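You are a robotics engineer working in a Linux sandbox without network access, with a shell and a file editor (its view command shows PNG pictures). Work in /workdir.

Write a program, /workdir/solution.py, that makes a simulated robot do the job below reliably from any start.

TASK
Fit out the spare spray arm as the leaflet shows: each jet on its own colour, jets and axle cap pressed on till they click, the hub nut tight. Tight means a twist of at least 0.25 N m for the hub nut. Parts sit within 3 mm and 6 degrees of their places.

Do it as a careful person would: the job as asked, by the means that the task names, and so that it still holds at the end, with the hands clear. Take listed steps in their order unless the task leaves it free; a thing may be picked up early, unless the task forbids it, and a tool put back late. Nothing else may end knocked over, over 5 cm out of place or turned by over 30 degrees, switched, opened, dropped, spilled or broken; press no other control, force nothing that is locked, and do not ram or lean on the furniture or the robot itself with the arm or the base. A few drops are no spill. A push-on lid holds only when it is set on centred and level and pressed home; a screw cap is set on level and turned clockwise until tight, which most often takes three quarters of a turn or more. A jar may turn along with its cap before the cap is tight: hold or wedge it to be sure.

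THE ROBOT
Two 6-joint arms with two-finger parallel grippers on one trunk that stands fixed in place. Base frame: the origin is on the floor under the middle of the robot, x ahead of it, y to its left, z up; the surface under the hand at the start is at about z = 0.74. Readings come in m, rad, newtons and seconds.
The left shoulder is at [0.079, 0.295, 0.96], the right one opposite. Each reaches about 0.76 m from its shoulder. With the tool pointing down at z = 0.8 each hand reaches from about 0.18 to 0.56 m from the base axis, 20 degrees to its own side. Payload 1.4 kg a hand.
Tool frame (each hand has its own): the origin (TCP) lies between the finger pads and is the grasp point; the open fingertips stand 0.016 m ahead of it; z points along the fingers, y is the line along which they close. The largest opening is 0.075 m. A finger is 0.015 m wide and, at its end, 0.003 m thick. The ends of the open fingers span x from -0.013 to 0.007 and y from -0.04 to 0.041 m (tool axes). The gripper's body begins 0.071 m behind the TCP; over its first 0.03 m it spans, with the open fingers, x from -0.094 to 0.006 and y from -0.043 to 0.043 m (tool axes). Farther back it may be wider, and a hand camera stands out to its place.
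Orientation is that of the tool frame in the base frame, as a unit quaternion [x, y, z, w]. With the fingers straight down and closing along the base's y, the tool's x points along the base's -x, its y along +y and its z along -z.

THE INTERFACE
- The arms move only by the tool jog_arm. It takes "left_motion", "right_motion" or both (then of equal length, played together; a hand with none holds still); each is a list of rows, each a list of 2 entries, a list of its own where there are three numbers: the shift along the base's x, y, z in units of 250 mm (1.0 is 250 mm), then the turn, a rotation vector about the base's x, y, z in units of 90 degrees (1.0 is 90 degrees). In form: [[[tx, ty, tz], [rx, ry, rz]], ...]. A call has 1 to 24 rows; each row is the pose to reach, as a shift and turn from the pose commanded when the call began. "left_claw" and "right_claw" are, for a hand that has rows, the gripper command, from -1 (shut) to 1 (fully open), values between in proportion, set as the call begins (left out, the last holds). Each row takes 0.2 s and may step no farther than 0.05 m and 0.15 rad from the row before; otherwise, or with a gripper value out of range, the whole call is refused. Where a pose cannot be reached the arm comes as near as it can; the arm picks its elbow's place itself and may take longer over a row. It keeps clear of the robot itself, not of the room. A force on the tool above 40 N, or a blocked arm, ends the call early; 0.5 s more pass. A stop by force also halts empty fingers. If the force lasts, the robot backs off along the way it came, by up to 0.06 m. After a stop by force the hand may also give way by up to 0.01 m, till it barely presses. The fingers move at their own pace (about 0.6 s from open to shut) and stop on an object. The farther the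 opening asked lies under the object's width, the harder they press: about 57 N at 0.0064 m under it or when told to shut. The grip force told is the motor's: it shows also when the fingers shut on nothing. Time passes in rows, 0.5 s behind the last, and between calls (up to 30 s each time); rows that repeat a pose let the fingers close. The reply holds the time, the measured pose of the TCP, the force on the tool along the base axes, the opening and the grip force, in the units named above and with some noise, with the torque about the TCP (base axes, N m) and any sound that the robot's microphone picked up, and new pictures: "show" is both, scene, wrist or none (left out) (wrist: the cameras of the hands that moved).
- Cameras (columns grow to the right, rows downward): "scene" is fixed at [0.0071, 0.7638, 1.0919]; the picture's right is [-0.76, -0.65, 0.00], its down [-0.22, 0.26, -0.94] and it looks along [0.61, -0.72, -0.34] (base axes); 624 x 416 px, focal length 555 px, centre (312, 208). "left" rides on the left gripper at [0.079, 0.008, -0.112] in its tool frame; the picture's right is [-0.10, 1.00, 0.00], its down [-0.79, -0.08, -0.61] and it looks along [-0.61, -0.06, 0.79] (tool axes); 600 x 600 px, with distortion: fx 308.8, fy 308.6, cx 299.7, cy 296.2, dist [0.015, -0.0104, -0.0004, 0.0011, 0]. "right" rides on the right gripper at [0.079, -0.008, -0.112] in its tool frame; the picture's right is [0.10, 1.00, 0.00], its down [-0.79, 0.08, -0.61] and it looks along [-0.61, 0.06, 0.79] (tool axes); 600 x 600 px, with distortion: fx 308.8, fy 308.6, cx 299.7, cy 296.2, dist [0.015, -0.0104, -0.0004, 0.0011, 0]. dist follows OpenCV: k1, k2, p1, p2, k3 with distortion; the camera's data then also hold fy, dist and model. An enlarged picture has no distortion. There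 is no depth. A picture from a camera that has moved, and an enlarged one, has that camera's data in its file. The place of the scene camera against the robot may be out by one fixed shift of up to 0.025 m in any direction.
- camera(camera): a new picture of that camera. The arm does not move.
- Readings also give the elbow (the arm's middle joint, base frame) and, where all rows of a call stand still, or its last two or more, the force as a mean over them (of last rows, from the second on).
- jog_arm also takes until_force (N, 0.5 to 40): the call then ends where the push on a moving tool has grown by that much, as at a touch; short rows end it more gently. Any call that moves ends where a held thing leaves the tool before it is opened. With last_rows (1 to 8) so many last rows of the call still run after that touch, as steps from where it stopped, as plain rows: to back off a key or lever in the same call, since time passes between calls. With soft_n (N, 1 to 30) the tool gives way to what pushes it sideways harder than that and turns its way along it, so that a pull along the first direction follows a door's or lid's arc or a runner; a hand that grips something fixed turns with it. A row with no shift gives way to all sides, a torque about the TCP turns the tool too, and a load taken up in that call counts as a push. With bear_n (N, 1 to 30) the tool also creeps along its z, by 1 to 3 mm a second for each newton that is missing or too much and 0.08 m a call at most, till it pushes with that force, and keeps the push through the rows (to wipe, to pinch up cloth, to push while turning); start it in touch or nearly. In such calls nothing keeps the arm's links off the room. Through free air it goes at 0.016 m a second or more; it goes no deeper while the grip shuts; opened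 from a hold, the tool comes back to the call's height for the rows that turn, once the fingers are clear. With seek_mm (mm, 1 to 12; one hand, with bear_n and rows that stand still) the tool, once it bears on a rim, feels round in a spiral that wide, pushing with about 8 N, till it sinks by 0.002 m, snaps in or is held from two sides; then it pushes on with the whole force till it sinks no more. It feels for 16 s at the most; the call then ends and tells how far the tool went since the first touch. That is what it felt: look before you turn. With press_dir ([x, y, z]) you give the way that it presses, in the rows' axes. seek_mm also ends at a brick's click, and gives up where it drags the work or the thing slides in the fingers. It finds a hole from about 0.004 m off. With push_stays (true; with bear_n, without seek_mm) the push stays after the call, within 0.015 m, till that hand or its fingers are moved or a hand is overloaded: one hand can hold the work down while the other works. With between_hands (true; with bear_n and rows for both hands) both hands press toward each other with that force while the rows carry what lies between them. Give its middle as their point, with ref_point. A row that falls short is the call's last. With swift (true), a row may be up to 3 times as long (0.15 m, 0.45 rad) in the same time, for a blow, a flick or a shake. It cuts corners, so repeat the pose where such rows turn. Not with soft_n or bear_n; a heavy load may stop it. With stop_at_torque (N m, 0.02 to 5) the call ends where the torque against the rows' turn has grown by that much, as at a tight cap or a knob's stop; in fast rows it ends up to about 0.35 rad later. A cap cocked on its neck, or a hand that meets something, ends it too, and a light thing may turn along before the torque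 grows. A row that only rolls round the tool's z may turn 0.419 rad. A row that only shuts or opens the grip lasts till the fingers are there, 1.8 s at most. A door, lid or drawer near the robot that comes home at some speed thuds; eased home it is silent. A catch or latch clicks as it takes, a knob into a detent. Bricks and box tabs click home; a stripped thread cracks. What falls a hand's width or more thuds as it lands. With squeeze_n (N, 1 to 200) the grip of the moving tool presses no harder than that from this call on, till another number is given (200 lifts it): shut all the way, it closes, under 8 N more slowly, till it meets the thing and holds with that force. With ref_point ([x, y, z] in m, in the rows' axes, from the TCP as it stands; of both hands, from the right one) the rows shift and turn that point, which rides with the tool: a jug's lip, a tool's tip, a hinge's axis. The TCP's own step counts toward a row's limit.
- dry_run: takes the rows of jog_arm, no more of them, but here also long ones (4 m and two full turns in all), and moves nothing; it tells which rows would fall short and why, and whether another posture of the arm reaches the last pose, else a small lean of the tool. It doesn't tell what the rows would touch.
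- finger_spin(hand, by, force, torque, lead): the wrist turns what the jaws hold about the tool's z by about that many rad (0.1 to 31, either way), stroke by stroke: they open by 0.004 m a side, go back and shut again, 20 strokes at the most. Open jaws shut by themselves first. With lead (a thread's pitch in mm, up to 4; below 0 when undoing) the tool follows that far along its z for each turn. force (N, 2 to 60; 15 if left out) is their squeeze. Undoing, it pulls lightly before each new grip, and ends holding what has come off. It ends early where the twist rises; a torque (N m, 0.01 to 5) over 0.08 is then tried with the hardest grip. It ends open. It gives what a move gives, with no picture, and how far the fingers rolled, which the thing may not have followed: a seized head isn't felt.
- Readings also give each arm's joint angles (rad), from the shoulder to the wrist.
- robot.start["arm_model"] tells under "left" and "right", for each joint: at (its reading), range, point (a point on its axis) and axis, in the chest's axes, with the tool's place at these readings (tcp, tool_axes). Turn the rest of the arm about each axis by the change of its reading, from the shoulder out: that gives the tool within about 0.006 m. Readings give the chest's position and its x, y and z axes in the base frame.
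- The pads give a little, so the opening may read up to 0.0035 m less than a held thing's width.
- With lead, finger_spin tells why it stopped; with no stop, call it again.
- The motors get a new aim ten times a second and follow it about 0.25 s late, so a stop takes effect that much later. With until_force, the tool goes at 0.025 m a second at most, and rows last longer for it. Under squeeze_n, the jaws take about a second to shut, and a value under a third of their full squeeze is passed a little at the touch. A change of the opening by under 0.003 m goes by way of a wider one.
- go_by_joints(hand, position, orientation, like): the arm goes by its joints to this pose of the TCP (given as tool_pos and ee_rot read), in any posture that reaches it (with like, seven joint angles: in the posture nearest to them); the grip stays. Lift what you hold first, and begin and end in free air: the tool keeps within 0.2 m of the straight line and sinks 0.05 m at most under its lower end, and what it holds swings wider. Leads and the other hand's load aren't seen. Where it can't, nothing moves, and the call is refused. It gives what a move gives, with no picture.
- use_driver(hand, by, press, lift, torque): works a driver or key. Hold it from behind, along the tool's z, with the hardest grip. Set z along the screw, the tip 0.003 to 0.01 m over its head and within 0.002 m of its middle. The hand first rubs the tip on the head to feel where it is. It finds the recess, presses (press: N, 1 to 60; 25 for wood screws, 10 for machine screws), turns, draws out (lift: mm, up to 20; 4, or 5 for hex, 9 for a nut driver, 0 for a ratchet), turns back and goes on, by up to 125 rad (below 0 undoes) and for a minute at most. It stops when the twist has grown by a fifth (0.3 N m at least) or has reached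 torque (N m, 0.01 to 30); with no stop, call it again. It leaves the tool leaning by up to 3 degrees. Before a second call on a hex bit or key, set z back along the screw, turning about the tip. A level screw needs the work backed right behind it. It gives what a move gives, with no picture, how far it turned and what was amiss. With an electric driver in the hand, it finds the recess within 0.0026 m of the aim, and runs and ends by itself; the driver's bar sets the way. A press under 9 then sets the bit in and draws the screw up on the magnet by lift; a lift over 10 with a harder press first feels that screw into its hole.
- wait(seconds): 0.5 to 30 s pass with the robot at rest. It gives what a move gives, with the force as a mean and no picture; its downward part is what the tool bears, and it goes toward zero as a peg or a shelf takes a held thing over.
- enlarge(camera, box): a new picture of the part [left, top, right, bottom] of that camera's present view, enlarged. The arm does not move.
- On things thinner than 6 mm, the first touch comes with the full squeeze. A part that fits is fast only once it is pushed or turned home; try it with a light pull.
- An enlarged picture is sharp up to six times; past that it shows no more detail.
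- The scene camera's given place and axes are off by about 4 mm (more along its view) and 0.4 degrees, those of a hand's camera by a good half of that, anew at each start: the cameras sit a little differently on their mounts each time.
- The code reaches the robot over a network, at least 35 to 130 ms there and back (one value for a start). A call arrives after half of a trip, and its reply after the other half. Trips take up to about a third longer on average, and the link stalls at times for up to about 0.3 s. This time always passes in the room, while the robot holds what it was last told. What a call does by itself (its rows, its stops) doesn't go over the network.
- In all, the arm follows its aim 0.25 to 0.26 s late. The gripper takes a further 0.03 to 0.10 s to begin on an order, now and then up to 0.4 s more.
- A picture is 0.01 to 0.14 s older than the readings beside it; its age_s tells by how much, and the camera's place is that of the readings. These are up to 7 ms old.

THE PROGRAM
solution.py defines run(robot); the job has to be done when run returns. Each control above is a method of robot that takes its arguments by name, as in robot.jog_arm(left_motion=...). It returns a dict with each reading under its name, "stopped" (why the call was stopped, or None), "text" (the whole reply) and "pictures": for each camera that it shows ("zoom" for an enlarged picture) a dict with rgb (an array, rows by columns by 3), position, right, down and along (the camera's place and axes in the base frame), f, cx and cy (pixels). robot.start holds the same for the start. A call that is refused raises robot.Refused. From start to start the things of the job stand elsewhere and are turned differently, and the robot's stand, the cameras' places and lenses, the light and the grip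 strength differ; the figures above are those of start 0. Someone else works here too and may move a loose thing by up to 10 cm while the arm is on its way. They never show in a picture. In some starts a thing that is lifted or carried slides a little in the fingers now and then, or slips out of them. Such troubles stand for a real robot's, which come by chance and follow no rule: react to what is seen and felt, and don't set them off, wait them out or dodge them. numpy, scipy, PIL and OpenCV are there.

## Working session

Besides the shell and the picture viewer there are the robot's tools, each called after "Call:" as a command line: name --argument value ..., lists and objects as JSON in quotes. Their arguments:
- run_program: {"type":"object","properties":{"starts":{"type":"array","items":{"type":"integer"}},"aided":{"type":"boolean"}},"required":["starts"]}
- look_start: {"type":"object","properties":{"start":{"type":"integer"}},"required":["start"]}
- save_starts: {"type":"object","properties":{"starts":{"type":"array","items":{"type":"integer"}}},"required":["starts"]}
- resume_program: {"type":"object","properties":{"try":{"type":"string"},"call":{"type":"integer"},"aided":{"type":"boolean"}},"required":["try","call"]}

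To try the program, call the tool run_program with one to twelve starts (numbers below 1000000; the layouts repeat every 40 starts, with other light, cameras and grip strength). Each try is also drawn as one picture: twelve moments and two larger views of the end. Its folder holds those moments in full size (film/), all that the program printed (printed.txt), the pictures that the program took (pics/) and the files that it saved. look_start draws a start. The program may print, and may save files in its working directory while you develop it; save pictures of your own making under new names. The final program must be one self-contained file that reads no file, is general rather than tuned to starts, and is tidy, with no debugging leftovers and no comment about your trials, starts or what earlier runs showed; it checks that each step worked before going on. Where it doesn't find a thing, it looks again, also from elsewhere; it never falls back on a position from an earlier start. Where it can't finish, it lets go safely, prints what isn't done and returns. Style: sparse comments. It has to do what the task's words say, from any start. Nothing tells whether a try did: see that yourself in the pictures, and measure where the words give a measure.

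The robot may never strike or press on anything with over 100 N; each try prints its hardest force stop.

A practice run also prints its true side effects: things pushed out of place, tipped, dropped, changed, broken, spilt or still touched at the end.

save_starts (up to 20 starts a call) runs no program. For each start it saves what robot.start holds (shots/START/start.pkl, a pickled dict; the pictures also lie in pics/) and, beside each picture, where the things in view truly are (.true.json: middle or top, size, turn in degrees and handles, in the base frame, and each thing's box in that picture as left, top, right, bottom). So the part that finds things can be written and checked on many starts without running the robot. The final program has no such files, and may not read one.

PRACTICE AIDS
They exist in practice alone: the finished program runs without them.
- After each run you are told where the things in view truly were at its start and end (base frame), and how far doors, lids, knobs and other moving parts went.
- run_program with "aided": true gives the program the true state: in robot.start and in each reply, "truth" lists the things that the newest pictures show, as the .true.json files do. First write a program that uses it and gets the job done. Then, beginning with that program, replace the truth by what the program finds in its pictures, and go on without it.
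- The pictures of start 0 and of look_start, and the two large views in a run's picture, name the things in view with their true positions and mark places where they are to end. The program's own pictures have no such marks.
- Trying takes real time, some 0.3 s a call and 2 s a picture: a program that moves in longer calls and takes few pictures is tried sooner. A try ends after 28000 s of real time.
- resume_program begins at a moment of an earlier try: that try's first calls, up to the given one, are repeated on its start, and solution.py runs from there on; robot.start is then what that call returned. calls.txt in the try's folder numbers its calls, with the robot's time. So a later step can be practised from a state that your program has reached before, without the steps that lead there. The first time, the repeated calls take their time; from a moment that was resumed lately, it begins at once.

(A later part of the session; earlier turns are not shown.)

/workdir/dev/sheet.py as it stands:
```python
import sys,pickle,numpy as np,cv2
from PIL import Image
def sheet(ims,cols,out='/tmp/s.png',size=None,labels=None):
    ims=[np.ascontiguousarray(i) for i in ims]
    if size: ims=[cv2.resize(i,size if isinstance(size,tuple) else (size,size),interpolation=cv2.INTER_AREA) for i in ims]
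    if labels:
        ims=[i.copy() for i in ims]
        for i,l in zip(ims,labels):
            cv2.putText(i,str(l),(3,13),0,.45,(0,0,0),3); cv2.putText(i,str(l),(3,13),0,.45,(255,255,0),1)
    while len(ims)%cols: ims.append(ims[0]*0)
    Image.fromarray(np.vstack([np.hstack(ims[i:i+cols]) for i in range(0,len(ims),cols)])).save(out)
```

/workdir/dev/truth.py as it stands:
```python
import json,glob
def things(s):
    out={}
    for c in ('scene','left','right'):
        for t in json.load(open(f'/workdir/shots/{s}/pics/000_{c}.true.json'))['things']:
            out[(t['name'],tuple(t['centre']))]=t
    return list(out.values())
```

```bash
cd /workdir && cat dev/dbg.py dev/lib.py dev/vw.py
```

```text
# ================= dev only
import pickle, time, traceback
np.set_printoptions(precision=2, suppress=True, linewidth=200)
LOGF = open('log.txt', 'w'); VIEWS = []; FITS = []; DEPTH = [0]; STATE = dict(clock=0, calls=0, truth=[])
def log(*a): print(' '.join(' '.join(str(x) for x in a).split(' ')), file=LOGF, flush=True)
def mm(v): return '(' + ','.join('%.1f' % x for x in np.ravel(v) * 1e3) + ')'
def nn(v, f='%.1f'): return '(' + ','.join(f % x for x in np.ravel(v)) + ')'
def show(x):
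    if isinstance(x, Hand): return x.name[0].upper()
    if isinstance(x, View): return 'v%d' % x.id
    if isinstance(x, Seat): return 'seat[%s %d]' % (x.kind, x.xy[1] * 1e3)
    if isinstance(x, Part): return '%s%s%s w%.2f' % (x.kind, mm(x.pos), '' if x.axis is UP else nn(x.axis, '%.2f'), x.weight)
    if isinstance(x, Fit): return 'fit%s%s s%.2f n%d q%.2f' % (mm(x.pos), nn(x.rot[:, 2], '%.2f'), x.support, x.agrees.sum(), getattr(x, 'quality', 0))
    if isinstance(x, Room): return ''
    if isinstance(x, np.ndarray): return mm(x) if x.ndim == 1 else 'R' + nn(turn_of(x) / DEG)
    if isinstance(x, (float, np.floating)): return '%.3f' % x
    if isinstance(x, (list, tuple)): return '[' + ' '.join(show(y) for y in x) + ']'
    return str(x)
def trace(owner, name, enter=False, after=None):
    f = owner[name] if isinstance(owner, dict) else getattr(owner, name); k = 0 if isinstance(owner, dict) else 1
    def g(*a, **o):
        head = ' '.join(show(x) for x in a[k:])
        if enter: log('%s>%s %s t%.0f c%d' % (' ' * DEPTH[0], name, head, STATE['clock'], STATE['calls']))
        DEPTH[0] += 1
        try: r = f(*a, **o)
        except Setback as e:
            if not hasattr(e, 'told'): e.told = 1; log('SETBACK in', name, head, ':', e, 't%.0f' % STATE['clock'])
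            raise
        finally: DEPTH[0] -= 1
        if not enter or after: log('%s%s %s = %s %s' % (' ' * DEPTH[0], name, head, show(r), after(r, *a) if after else ''))
        return r
    owner.__setitem__(name, g) if isinstance(owner, dict) else setattr(owner, name, g)
_vo = Hand.view_of
def view_of(self, picture):
    v = _vo(self, picture); v.id = len(VIEWS)
    VIEWS.append(dict(pic={**picture, 'rgb': None}, call=STATE['calls'], tool=v.tool, mount=v.mount, gap=v.gap, hand=self.name, reading=self.reading, clock=STATE['clock'], truth=STATE['truth'], arm=self.calibration.arm_pose()))
    return v
Hand.view_of = view_of
_pl = Hand.play
def play(self, poses, opening=None, **o):
    r = _pl(self, poses, opening, **o); p, rot = self.pose()
    extra = [l for l in self.reply['text'].split('\n') if not l.startswith(('clock', 'left_', 'right_', 'chest'))]
    log('!' if r or extra else '\t', self.name[0], self.reply['clock'], 'n%d' % len(poses), mm(p), nn(np.array(yaw_and_lean(rot)) / DEG), 'lag' + mm(self.reading[0] - poses[-1][0]), nn(turn_of(self.reading[1] @ poses[-1][1].T) / DEG), 'F' + nn(self.force), 'M' + nn(self.moment, '%.2f'), 'gap' + mm(self.gap), o or '', r or '', extra or '')
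    return r
Hand.play = play
class Spy:
    def __init__(s, r): s.r, s.start, s.Refused = r, r.start, r.Refused
    def __getattr__(s, n):
        def f(**k):
            r = getattr(s.r, n)(**k); STATE['calls'] += 1; STATE['clock'] = r.get('clock', STATE['clock']); STATE['truth'] = r.get('truth') or STATE['truth']; return r
        return f
def true_at(seat):
    T = STATE['truth']; a = [t for t in T if t['name'] == 'spare spray arm']
    if not a: return ''
    R = about_z((a[0]['yaw'] + 90) * DEG); out = []
    for t in T:
        if seat.kind.split()[0] in t['name'] and 'yaw' in t:
            d = (np.array(t['centre']) - a[0]['centre']) @ R - np.r_[seat.xy, 0]; d[2] = t['centre'][2] - TABLE - seat.shape.height / 2
            if norm(d[:2]) < .02: out.append('TRUE%s tilt%d yaw%d' % (mm(d), t['tilt'], t['yaw']))
    return ' '.join(out) + ' arm%s%d' % (mm(a[0]['centre'][:2]), a[0]['yaw'] + 90)
def keep(tag):
    def f(r, view, kind, *a):
        if r: FITS.append((tag, view.id, kind, r.pos, r.rot, r.quality, a))
        else: FITS.append((tag, view.id, kind, None, None, 0, a))
        return ''
    return f
for n in 'fill tighten set_down press_again free_hands pick'.split(): trace(Job, n, True)
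trace(Job, 'survey', True, lambda r, j: show(j.bench.parts) + show([t[0] for t in j.bench.trays]) + show([h.camera_shift for h in j.hands]))
for n in 'plan_pick sight_arm plan_strokes'.split(): trace(Job, n)
trace(Job, 'measure_load', after=lambda r, j, h: show(h.load))
trace(Job, 'find_on', after=lambda r, j, s: (mm(r[1].pos - r[2]) if r[1] else '') + true_at(s))
trace(Job, 'push_home', after=lambda r, j, h, s, b: 'foot%s h%.1f F%.0f %s' % (mm(h.at(h.load.pos) - b), j.foot_height(h, b) * 1e3, h.force[2], true_at(s)))
for n in 'resting_part held_part part_on_post'.split(): trace(globals(), n, after=keep(n))
_run = run
def run(robot):
    t = time.process_time()
    try: _run(Spy(robot))
    except Exception: log('CRASH', traceback.format_exc())
    log('END cpu %.0f clock %.0f' % (time.process_time() - t, STATE['clock']))
    pickle.dump(VIEWS, open('views.pkl', 'wb')); pickle.dump(FITS, open('fits.pkl', 'wb'))
import sys,glob,pickle
sys.path.insert(0,'/workdir/dev')
for _f in sorted(glob.glob('/workdir/src/*.py')): exec(compile(open(_f).read(),_f,'exec'))
from sheet import sheet
from truth import things
np.set_printoptions(precision=2, suppress=True, linewidth=200)
def mm(v): return np.round(np.asarray(v)*1e3,1)
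_C={}
def load(run):
    if run not in _C: _C[run]=pickle.load(open(f'/workdir/runs/{run}/views.pkl','rb'))
    return _C[run]
def view(run,i):
    d=load(run)[i]; v=View({**d['pic'],'rgb':cv2.imdecode(d['pic']['rgb'],1)},d['tool'],d['mount'],d['gap']); v.d=d; return v
def draw(v,fits,crop=None):
    im=v.rgb.astype(np.uint8).copy()
    for f in fits:
        for p,a,s in zip(v.project(f.points),f.agrees,f.shown):
            cv2.circle(im,tuple(np.round(p*8).astype(int).tolist()),10,(0,255,0) if a else (255,0,0) if s else (0,128,255),-1,cv2.LINE_AA,3)
    return im
NAME={'seal':'hub seal','bush':'bearing bush','nut':'hub nut','washer':'thrust washer','disc':'spray disc','cap':'axle cap','red jet':'red spray jet','blue jet':'blue spray jet','yellow jet':'yellow spray jet'}
def offline(run,n=None):
    vs=[view(run,i) for i in range(n or len(load(run)))]; cal=Calibration()
    for h,sd in(('left',1),('right',-1)):
        w=[v for v in vs if v.d['hand']==h]; sh=camera_shift(w)
        for v in w:
            v.side=sd; v.mount=(v.mount[0]+sh,v.mount[1]); v.set_tool(true_pose(*v.d['reading'],sd,cal.errors(sd))); g=spot_arm(v); f=g and fit_arm(v,*g,set(),.06)
            if f and f.agrees.sum()>100 and f.support>.7: cal.update(sd,v.d['reading'],v,f)
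    for v in vs: v.set_tool(true_pose(*v.d['reading'],v.side,cal.errors(v.side)))
    return vs,cal
def truth_in(cal,start):
    T=things(start%40); a=[t for t in T if t['name']=='spare spray arm'][0]; p,r=cal.arm_pose(); R=r@about_z(-(a['yaw']+90)*DEG)
    return [dict(t,pos=(p+R@(np.r_[t['centre'][:2],TABLE]-np.r_[a['centre'][:2],TABLE]))[:2]) for t in T]
import sys,pickle,cv2,numpy as np
sys.path.insert(0,'/workdir/dev')
from sheet import sheet
def load(run): return pickle.load(open(f'/workdir/runs/{run}/views.pkl','rb'))
def img(v): return cv2.imdecode(v['pic']['rgb'],1)
if __name__=='__main__':
    cols=int(sys.argv[1]); size=int(sys.argv[2]); ims=[];labs=[]
    for a in sys.argv[3:]:
        run,ids=a.split(':'); V=load(run)
        for i in ids.split(','):
            for j in (range(int(i.split('-')[0]),int(i.split('-')[1])+1) if '-' in i else [int(i)]):
                if j<len(V): ims.append(img(V[j])); labs.append(f"{run.split('start')[1]}:{j}")
    sheet(ims,cols,size=size,labels=labs)
```

Call:
run_program --starts '[8,7,30]' --aided true

```text
start 8: the program ran to its end; ended at 934 s after 898 calls; force stops 0; side effects: none; picture: runs/012_start8/film.png
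truly, at the start (base frame, m): spare spray arm middle [0.373, -0.021, 0.766], turned -90.0 degrees; hub seal middle [0.315, 0.283, 0.755], turned -93.0 degrees; bearing bush middle [0.388, 0.332, 0.75], turned -47.0 degrees; thrust washer middle [0.396, -0.343, 0.754], turned -86.0 degrees; spray disc middle [0.575, -0.364, 0.747], turned -55.0 degrees; red spray jet middle [0.224, 0.169, 0.748], turned 31.0 degrees; blue spray jet middle [0.188, 0.102, 0.748], turned -153.0 degrees; yellow spray jet middle [0.506, -0.246, 0.748], turned 47.0 degrees; blue spray jet middle [0.195, 0.206, 0.748], turned 139.0 degrees; yellow spray jet middle [0.484, 0.192, 0.748], turned -78.0 degrees; blue spray jet middle [0.228, -0.29, 0.748], turned -148.0 degrees; red spray jet middle [0.309, 0.441, 0.748], turned 178.0 degrees; hub nut middle [0.46, 0.293, 0.752], turned -36.0 degrees; axle cap middle [0.475, -0.397, 0.752], turned -64.0 degrees; grey narrow tray middle [0.352, 0.317, 0.747], turned -93.0 degrees; beige narrow tray middle [0.359, -0.384, 0.747], turned -86.0 degrees
truly, at the end (base frame, m): spare spray arm middle [0.342, -0.017, 0.766], turned -98.0 degrees; hub seal middle [0.342, -0.018, 0.763], turned 175.0 degrees; bearing bush middle [0.342, -0.017, 0.772], turned -87.0 degrees; spray disc middle [0.32, -0.166, 0.77], turned -20.0 degrees; red spray jet middle [0.313, -0.213, 0.766], turned -34.0 degrees; blue spray jet middle [0.367, 0.136, 0.766], turned -141.0 degrees; yellow spray jet middle [0.327, -0.076, 0.766], turned 66.0 degrees; blue spray jet middle [0.358, 0.053, 0.766], turned 157.0 degrees; yellow spray jet middle [0.354, 0.097, 0.766], turned -97.0 degrees; blue spray jet middle [0.332, -0.114, 0.766], turned 139.0 degrees; red spray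 jet middle [0.37, 0.176, 0.766], turned 127.0 degrees; hub nut middle [0.342, -0.017, 0.786], turned -91.0 degrees; axle cap middle [0.32, -0.166, 0.786], turned -43.0 degrees; green glass cloth middle [0.334, 0.531, 0.764], its own corners [[0.379, 0.575, 0.742], [0.345, 0.47, 0.741], [0.386, 0.483, 0.768], [0.308, 0.642, 0.741]], 20% lying open; red tea towel middle [0.367, -0.549, 0.76], its own corners [[0.25, -0.554, 0.741], [0.342, -0.588, 0.741], [0.496, -0.497, 0.741], [0.403, -0.579, 0.774]], 17% lying open; beige narrow tray middle [0.359, -0.384, 0.747], turned -86.0 degrees

start 7: the program ran to its end; ended at 1362 s after 1110 calls; force stops 0; side effects: none; picture: runs/012_start7/film.png
truly, at the start (base frame, m): spare spray arm middle [0.444, 0.049, 0.766], turned -90.0 degrees; hub seal middle [0.384, 0.349, 0.755], turned -90.0 degrees; bearing bush middle [0.314, 0.423, 0.75], turned -90.0 degrees; thrust washer middle [0.488, -0.257, 0.754], turned -79.0 degrees; spray disc middle [0.356, -0.317, 0.751], turned 155.0 degrees; red spray jet middle [0.292, 0.326, 0.752], turned -66.0 degrees; blue spray jet middle [0.645, 0.502, 0.748], turned 41.0 degrees; yellow spray jet middle [0.448, -0.283, 0.752], turned 147.0 degrees; blue spray jet middle [0.343, 0.481, 0.748], turned 108.0 degrees; yellow spray jet middle [0.267, 0.263, 0.748], turned -179.0 degrees; blue spray jet middle [0.253, -0.215, 0.748], turned -164.0 degrees; red spray jet middle [0.316, 0.24, 0.748], turned -38.0 degrees; hub nut middle [0.427, 0.43, 0.752], turned -163.0 degrees; axle cap middle [0.503, -0.331, 0.752], turned -79.0 degrees; red tea towel middle [0.438, -0.478, 0.76], its own corners [[0.321, -0.483, 0.741], [0.413, -0.518, 0.741], [0.566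, -0.427, 0.741], [0.474, -0.508, 0.774]], 17% lying open; grey narrow tray middle [0.419, 0.385, 0.747], turned -90.0 degrees
truly, at the end (base frame, m): spare spray arm middle [0.478, 0.043, 0.766], turned -98.0 degrees; hub seal middle [0.478, 0.043, 0.763], turned -121.0 degrees; bearing bush middle [0.479, 0.043, 0.772], turned -178.0 degrees; thrust washer middle [0.459, -0.106, 0.76], turned -67.0 degrees; spray disc middle [0.36, -0.056, 0.747], turned -161.0 degrees; red spray jet middle [0.452, -0.153, 0.766], turned -143.0 degrees; blue spray jet middle [0.493, 0.114, 0.766], turned 9.0 degrees; yellow spray jet middle [0.464, -0.016, 0.766], turned 165.0 degrees; blue spray jet middle [0.501, 0.196, 0.766], turned 4.0 degrees; yellow spray jet middle [0.489, 0.158, 0.766], turned 174.0 degrees; blue spray jet middle [0.47, -0.054, 0.766], turned 168.0 degrees; red spray jet middle [0.504, 0.236, 0.766], turned -41.0 degrees; hub nut middle [0.478, 0.043, 0.786], turned 85.0 degrees; green glass cloth middle [0.405, 0.602, 0.764], its own corners [[0.45, 0.645, 0.743], [0.416, 0.541, 0.741], [0.462, 0.557, 0.773], [0.378, 0.713, 0.741]], 20% lying open; beige narrow tray middle [0.456, -0.302, 0.747], turned -79.0 degrees; grey narrow tray middle [0.419, 0.384, 0.747], turned -90.0 degrees

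start 30: the program ran to its end; ended at 804 s after 705 calls; force stops 0; side effects: none; picture: runs/012_start30/film.png
truly, at the start (base frame, m): spare spray arm middle [0.515, -0.092, 0.766], turned -90.0 degrees; hub seal middle [0.454, 0.207, 0.755], turned -90.0 degrees; bearing bush middle [0.339, 0.403, 0.746], turned -165.0 degrees; thrust washer middle [0.529, -0.389, 0.754], turned -90.0 degrees; spray disc middle [0.387, -0.382, 0.751], turned -153.0 degrees; red spray jet middle [0.632, 0.077, 0.748], turned 32.0 degrees; blue spray jet middle [0.371, 0.267, 0.752], turned 117.0 degrees; yellow spray jet middle [0.326, -0.273, 0.748], turned -26.0 degrees; blue spray jet middle [0.656, 0.125, 0.748], turned -140.0 degrees; yellow spray jet middle [0.366, 0.111, 0.748], turned -118.0 degrees; blue spray jet middle [0.602, -0.288, 0.748], turned 125.0 degrees; red spray jet middle [0.38, 0.211, 0.752], turned 146.0 degrees; hub nut middle [0.306, 0.14, 0.748], turned 166.0 degrees; axle cap middle [0.679, -0.442, 0.748], turned -101.0 degrees; grey narrow tray middle [0.489, 0.243, 0.747], turned -90.0 degrees; beige narrow tray middle [0.489, -0.427, 0.747], turned -90.0 degrees
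truly, at the end (base frame, m): spare spray arm middle [0.535, -0.076, 0.766], turned -98.0 degrees; hub seal middle [0.535, -0.076, 0.763], turned -96.0 degrees; bearing bush middle [0.535, -0.076, 0.772], turned 104.0 degrees; spray disc middle [0.513, -0.225, 0.77], turned -63.0 degrees; blue spray jet middle [0.561, 0.077, 0.766], turned 97.0 degrees; yellow spray jet middle [0.52, -0.134, 0.766], turned -32.0 degrees; blue spray jet middle [0.551, -0.006, 0.766], turned -156.0 degrees; yellow spray jet middle [0.548, 0.038, 0.766], turned -127.0 degrees; blue spray jet middle [0.525, -0.173, 0.766], turned 129.0 degrees; red spray jet middle [0.563, 0.117, 0.766], turned 151.0 degrees; hub nut middle [0.535, -0.076, 0.786], turned 116.0 degrees; axle cap middle [0.513, -0.224, 0.786], turned -79.0 degrees; green glass cloth middle [0.476, 0.46, 0.764], its own corners [[0.521, 0.504, 0.743], [0.487, 0.399, 0.741], [0.533, 0.416, 0.773], [0.449, 0.571, 0.741]], 20% lying open; beige narrow tray middle [0.489, -0.427, 0.747], turned -90.0 degrees; red tea towel middle [0.509, -0.619, 0.76], its own corners [[0.392, -0.624, 0.741], [0.483, -0.659, 0.741], [0.637, -0.568, 0.741], [0.544, -0.649, 0.774]], 17% lying open; grey narrow tray middle [0.489, 0.243, 0.747], turned -90.0 degrees
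```

```bash
cd /workdir && for s in 8 7 30; do echo == $s; grep -E "^ *>fill|SETBACK|CRASH|END|>tighten|>set_down|>press_again|Error" runs/012_start$s/log.txt | cut -c1-200; done
```

```text
== 8
>fill seat[red jet 195] t69 c35
>fill seat[blue jet 155] t112 c70
>fill seat[yellow jet 115] t219 c189
>fill seat[blue jet 72] t248 c220
>fill seat[yellow jet -60] t373 c380
>fill seat[blue jet -97] t410 c412
>fill seat[red jet -197] t456 c477
SETBACK in pick R red jet(220.3,172.6,741.9) w1.00 0.895 0.087 : the fingers came down on something beside the red jet t476
>fill seat[seal 0] t516 c556
>fill seat[bush 0] t558 c596
>fill seat[nut 0] t595 c629
>tighten seat[nut 0] t625 c657
>fill seat[washer -150] t820 c784
>fill seat[disc -150] t868 c837
>fill seat[cap -150] t901 c869
END cpu 79 clock 934
== 7
>fill seat[red jet 195] t69 c37
>fill seat[blue jet 155] t108 c70
>fill seat[yellow jet 115] t142 c102
>fill seat[blue jet 72] t174 c136
>fill seat[yellow jet -60] t206 c166
>fill seat[blue jet -97] t244 c199
>fill seat[red jet -197] t277 c234
>fill seat[seal 0] t339 c277
>fill seat[bush 0] t402 c327
>fill seat[nut 0] t442 c364
>tighten seat[nut 0] t475 c393
>fill seat[washer -150] t693 c526
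>fill seat[disc -150] t742 c575
  >set_down R R t784 c609
  >set_down R R t835 c653
  >set_down R R t885 c697
  >set_down R R t936 c742
  >set_down R R t988 c787
  >set_down R R t1039 c831
  >set_down R R t1090 c876
  >set_down R R t1141 c921
  >set_down R R t1195 c966
  >set_down R R t1248 c1011
  >set_down R R t1300 c1056
  >set_down R R t1350 c1099
SETBACK in fill seat[disc -150] : the disc could not be lined up t1362
CRASH Traceback (most recent call last):
END cpu 95 clock 1362
== 30
>fill seat[red jet 195] t62 c35
>fill seat[blue jet 155] t100 c67
>fill seat[yellow jet 115] t130 c100
>fill seat[blue jet 72] t157 c131
>fill seat[yellow jet -60] t196 c168
>fill seat[blue jet -97] t226 c201
SETBACK in measure_load R : the blue jet sits badly in the fingers t254
  >set_down R R t254 c230
>fill seat[red jet -197] t296 c278
 >set_down L R 0.524 t316 c290
>fill seat[seal 0] t363 c331
>fill seat[bush 0] t436 c417
>fill seat[nut 0] t476 c452
>tighten seat[nut 0] t514 c484
>fill seat[washer -150] t701 c600
>fill seat[disc -150] t732 c635
>fill seat[cap -150] t764 c667
END cpu 61 clock 804
```

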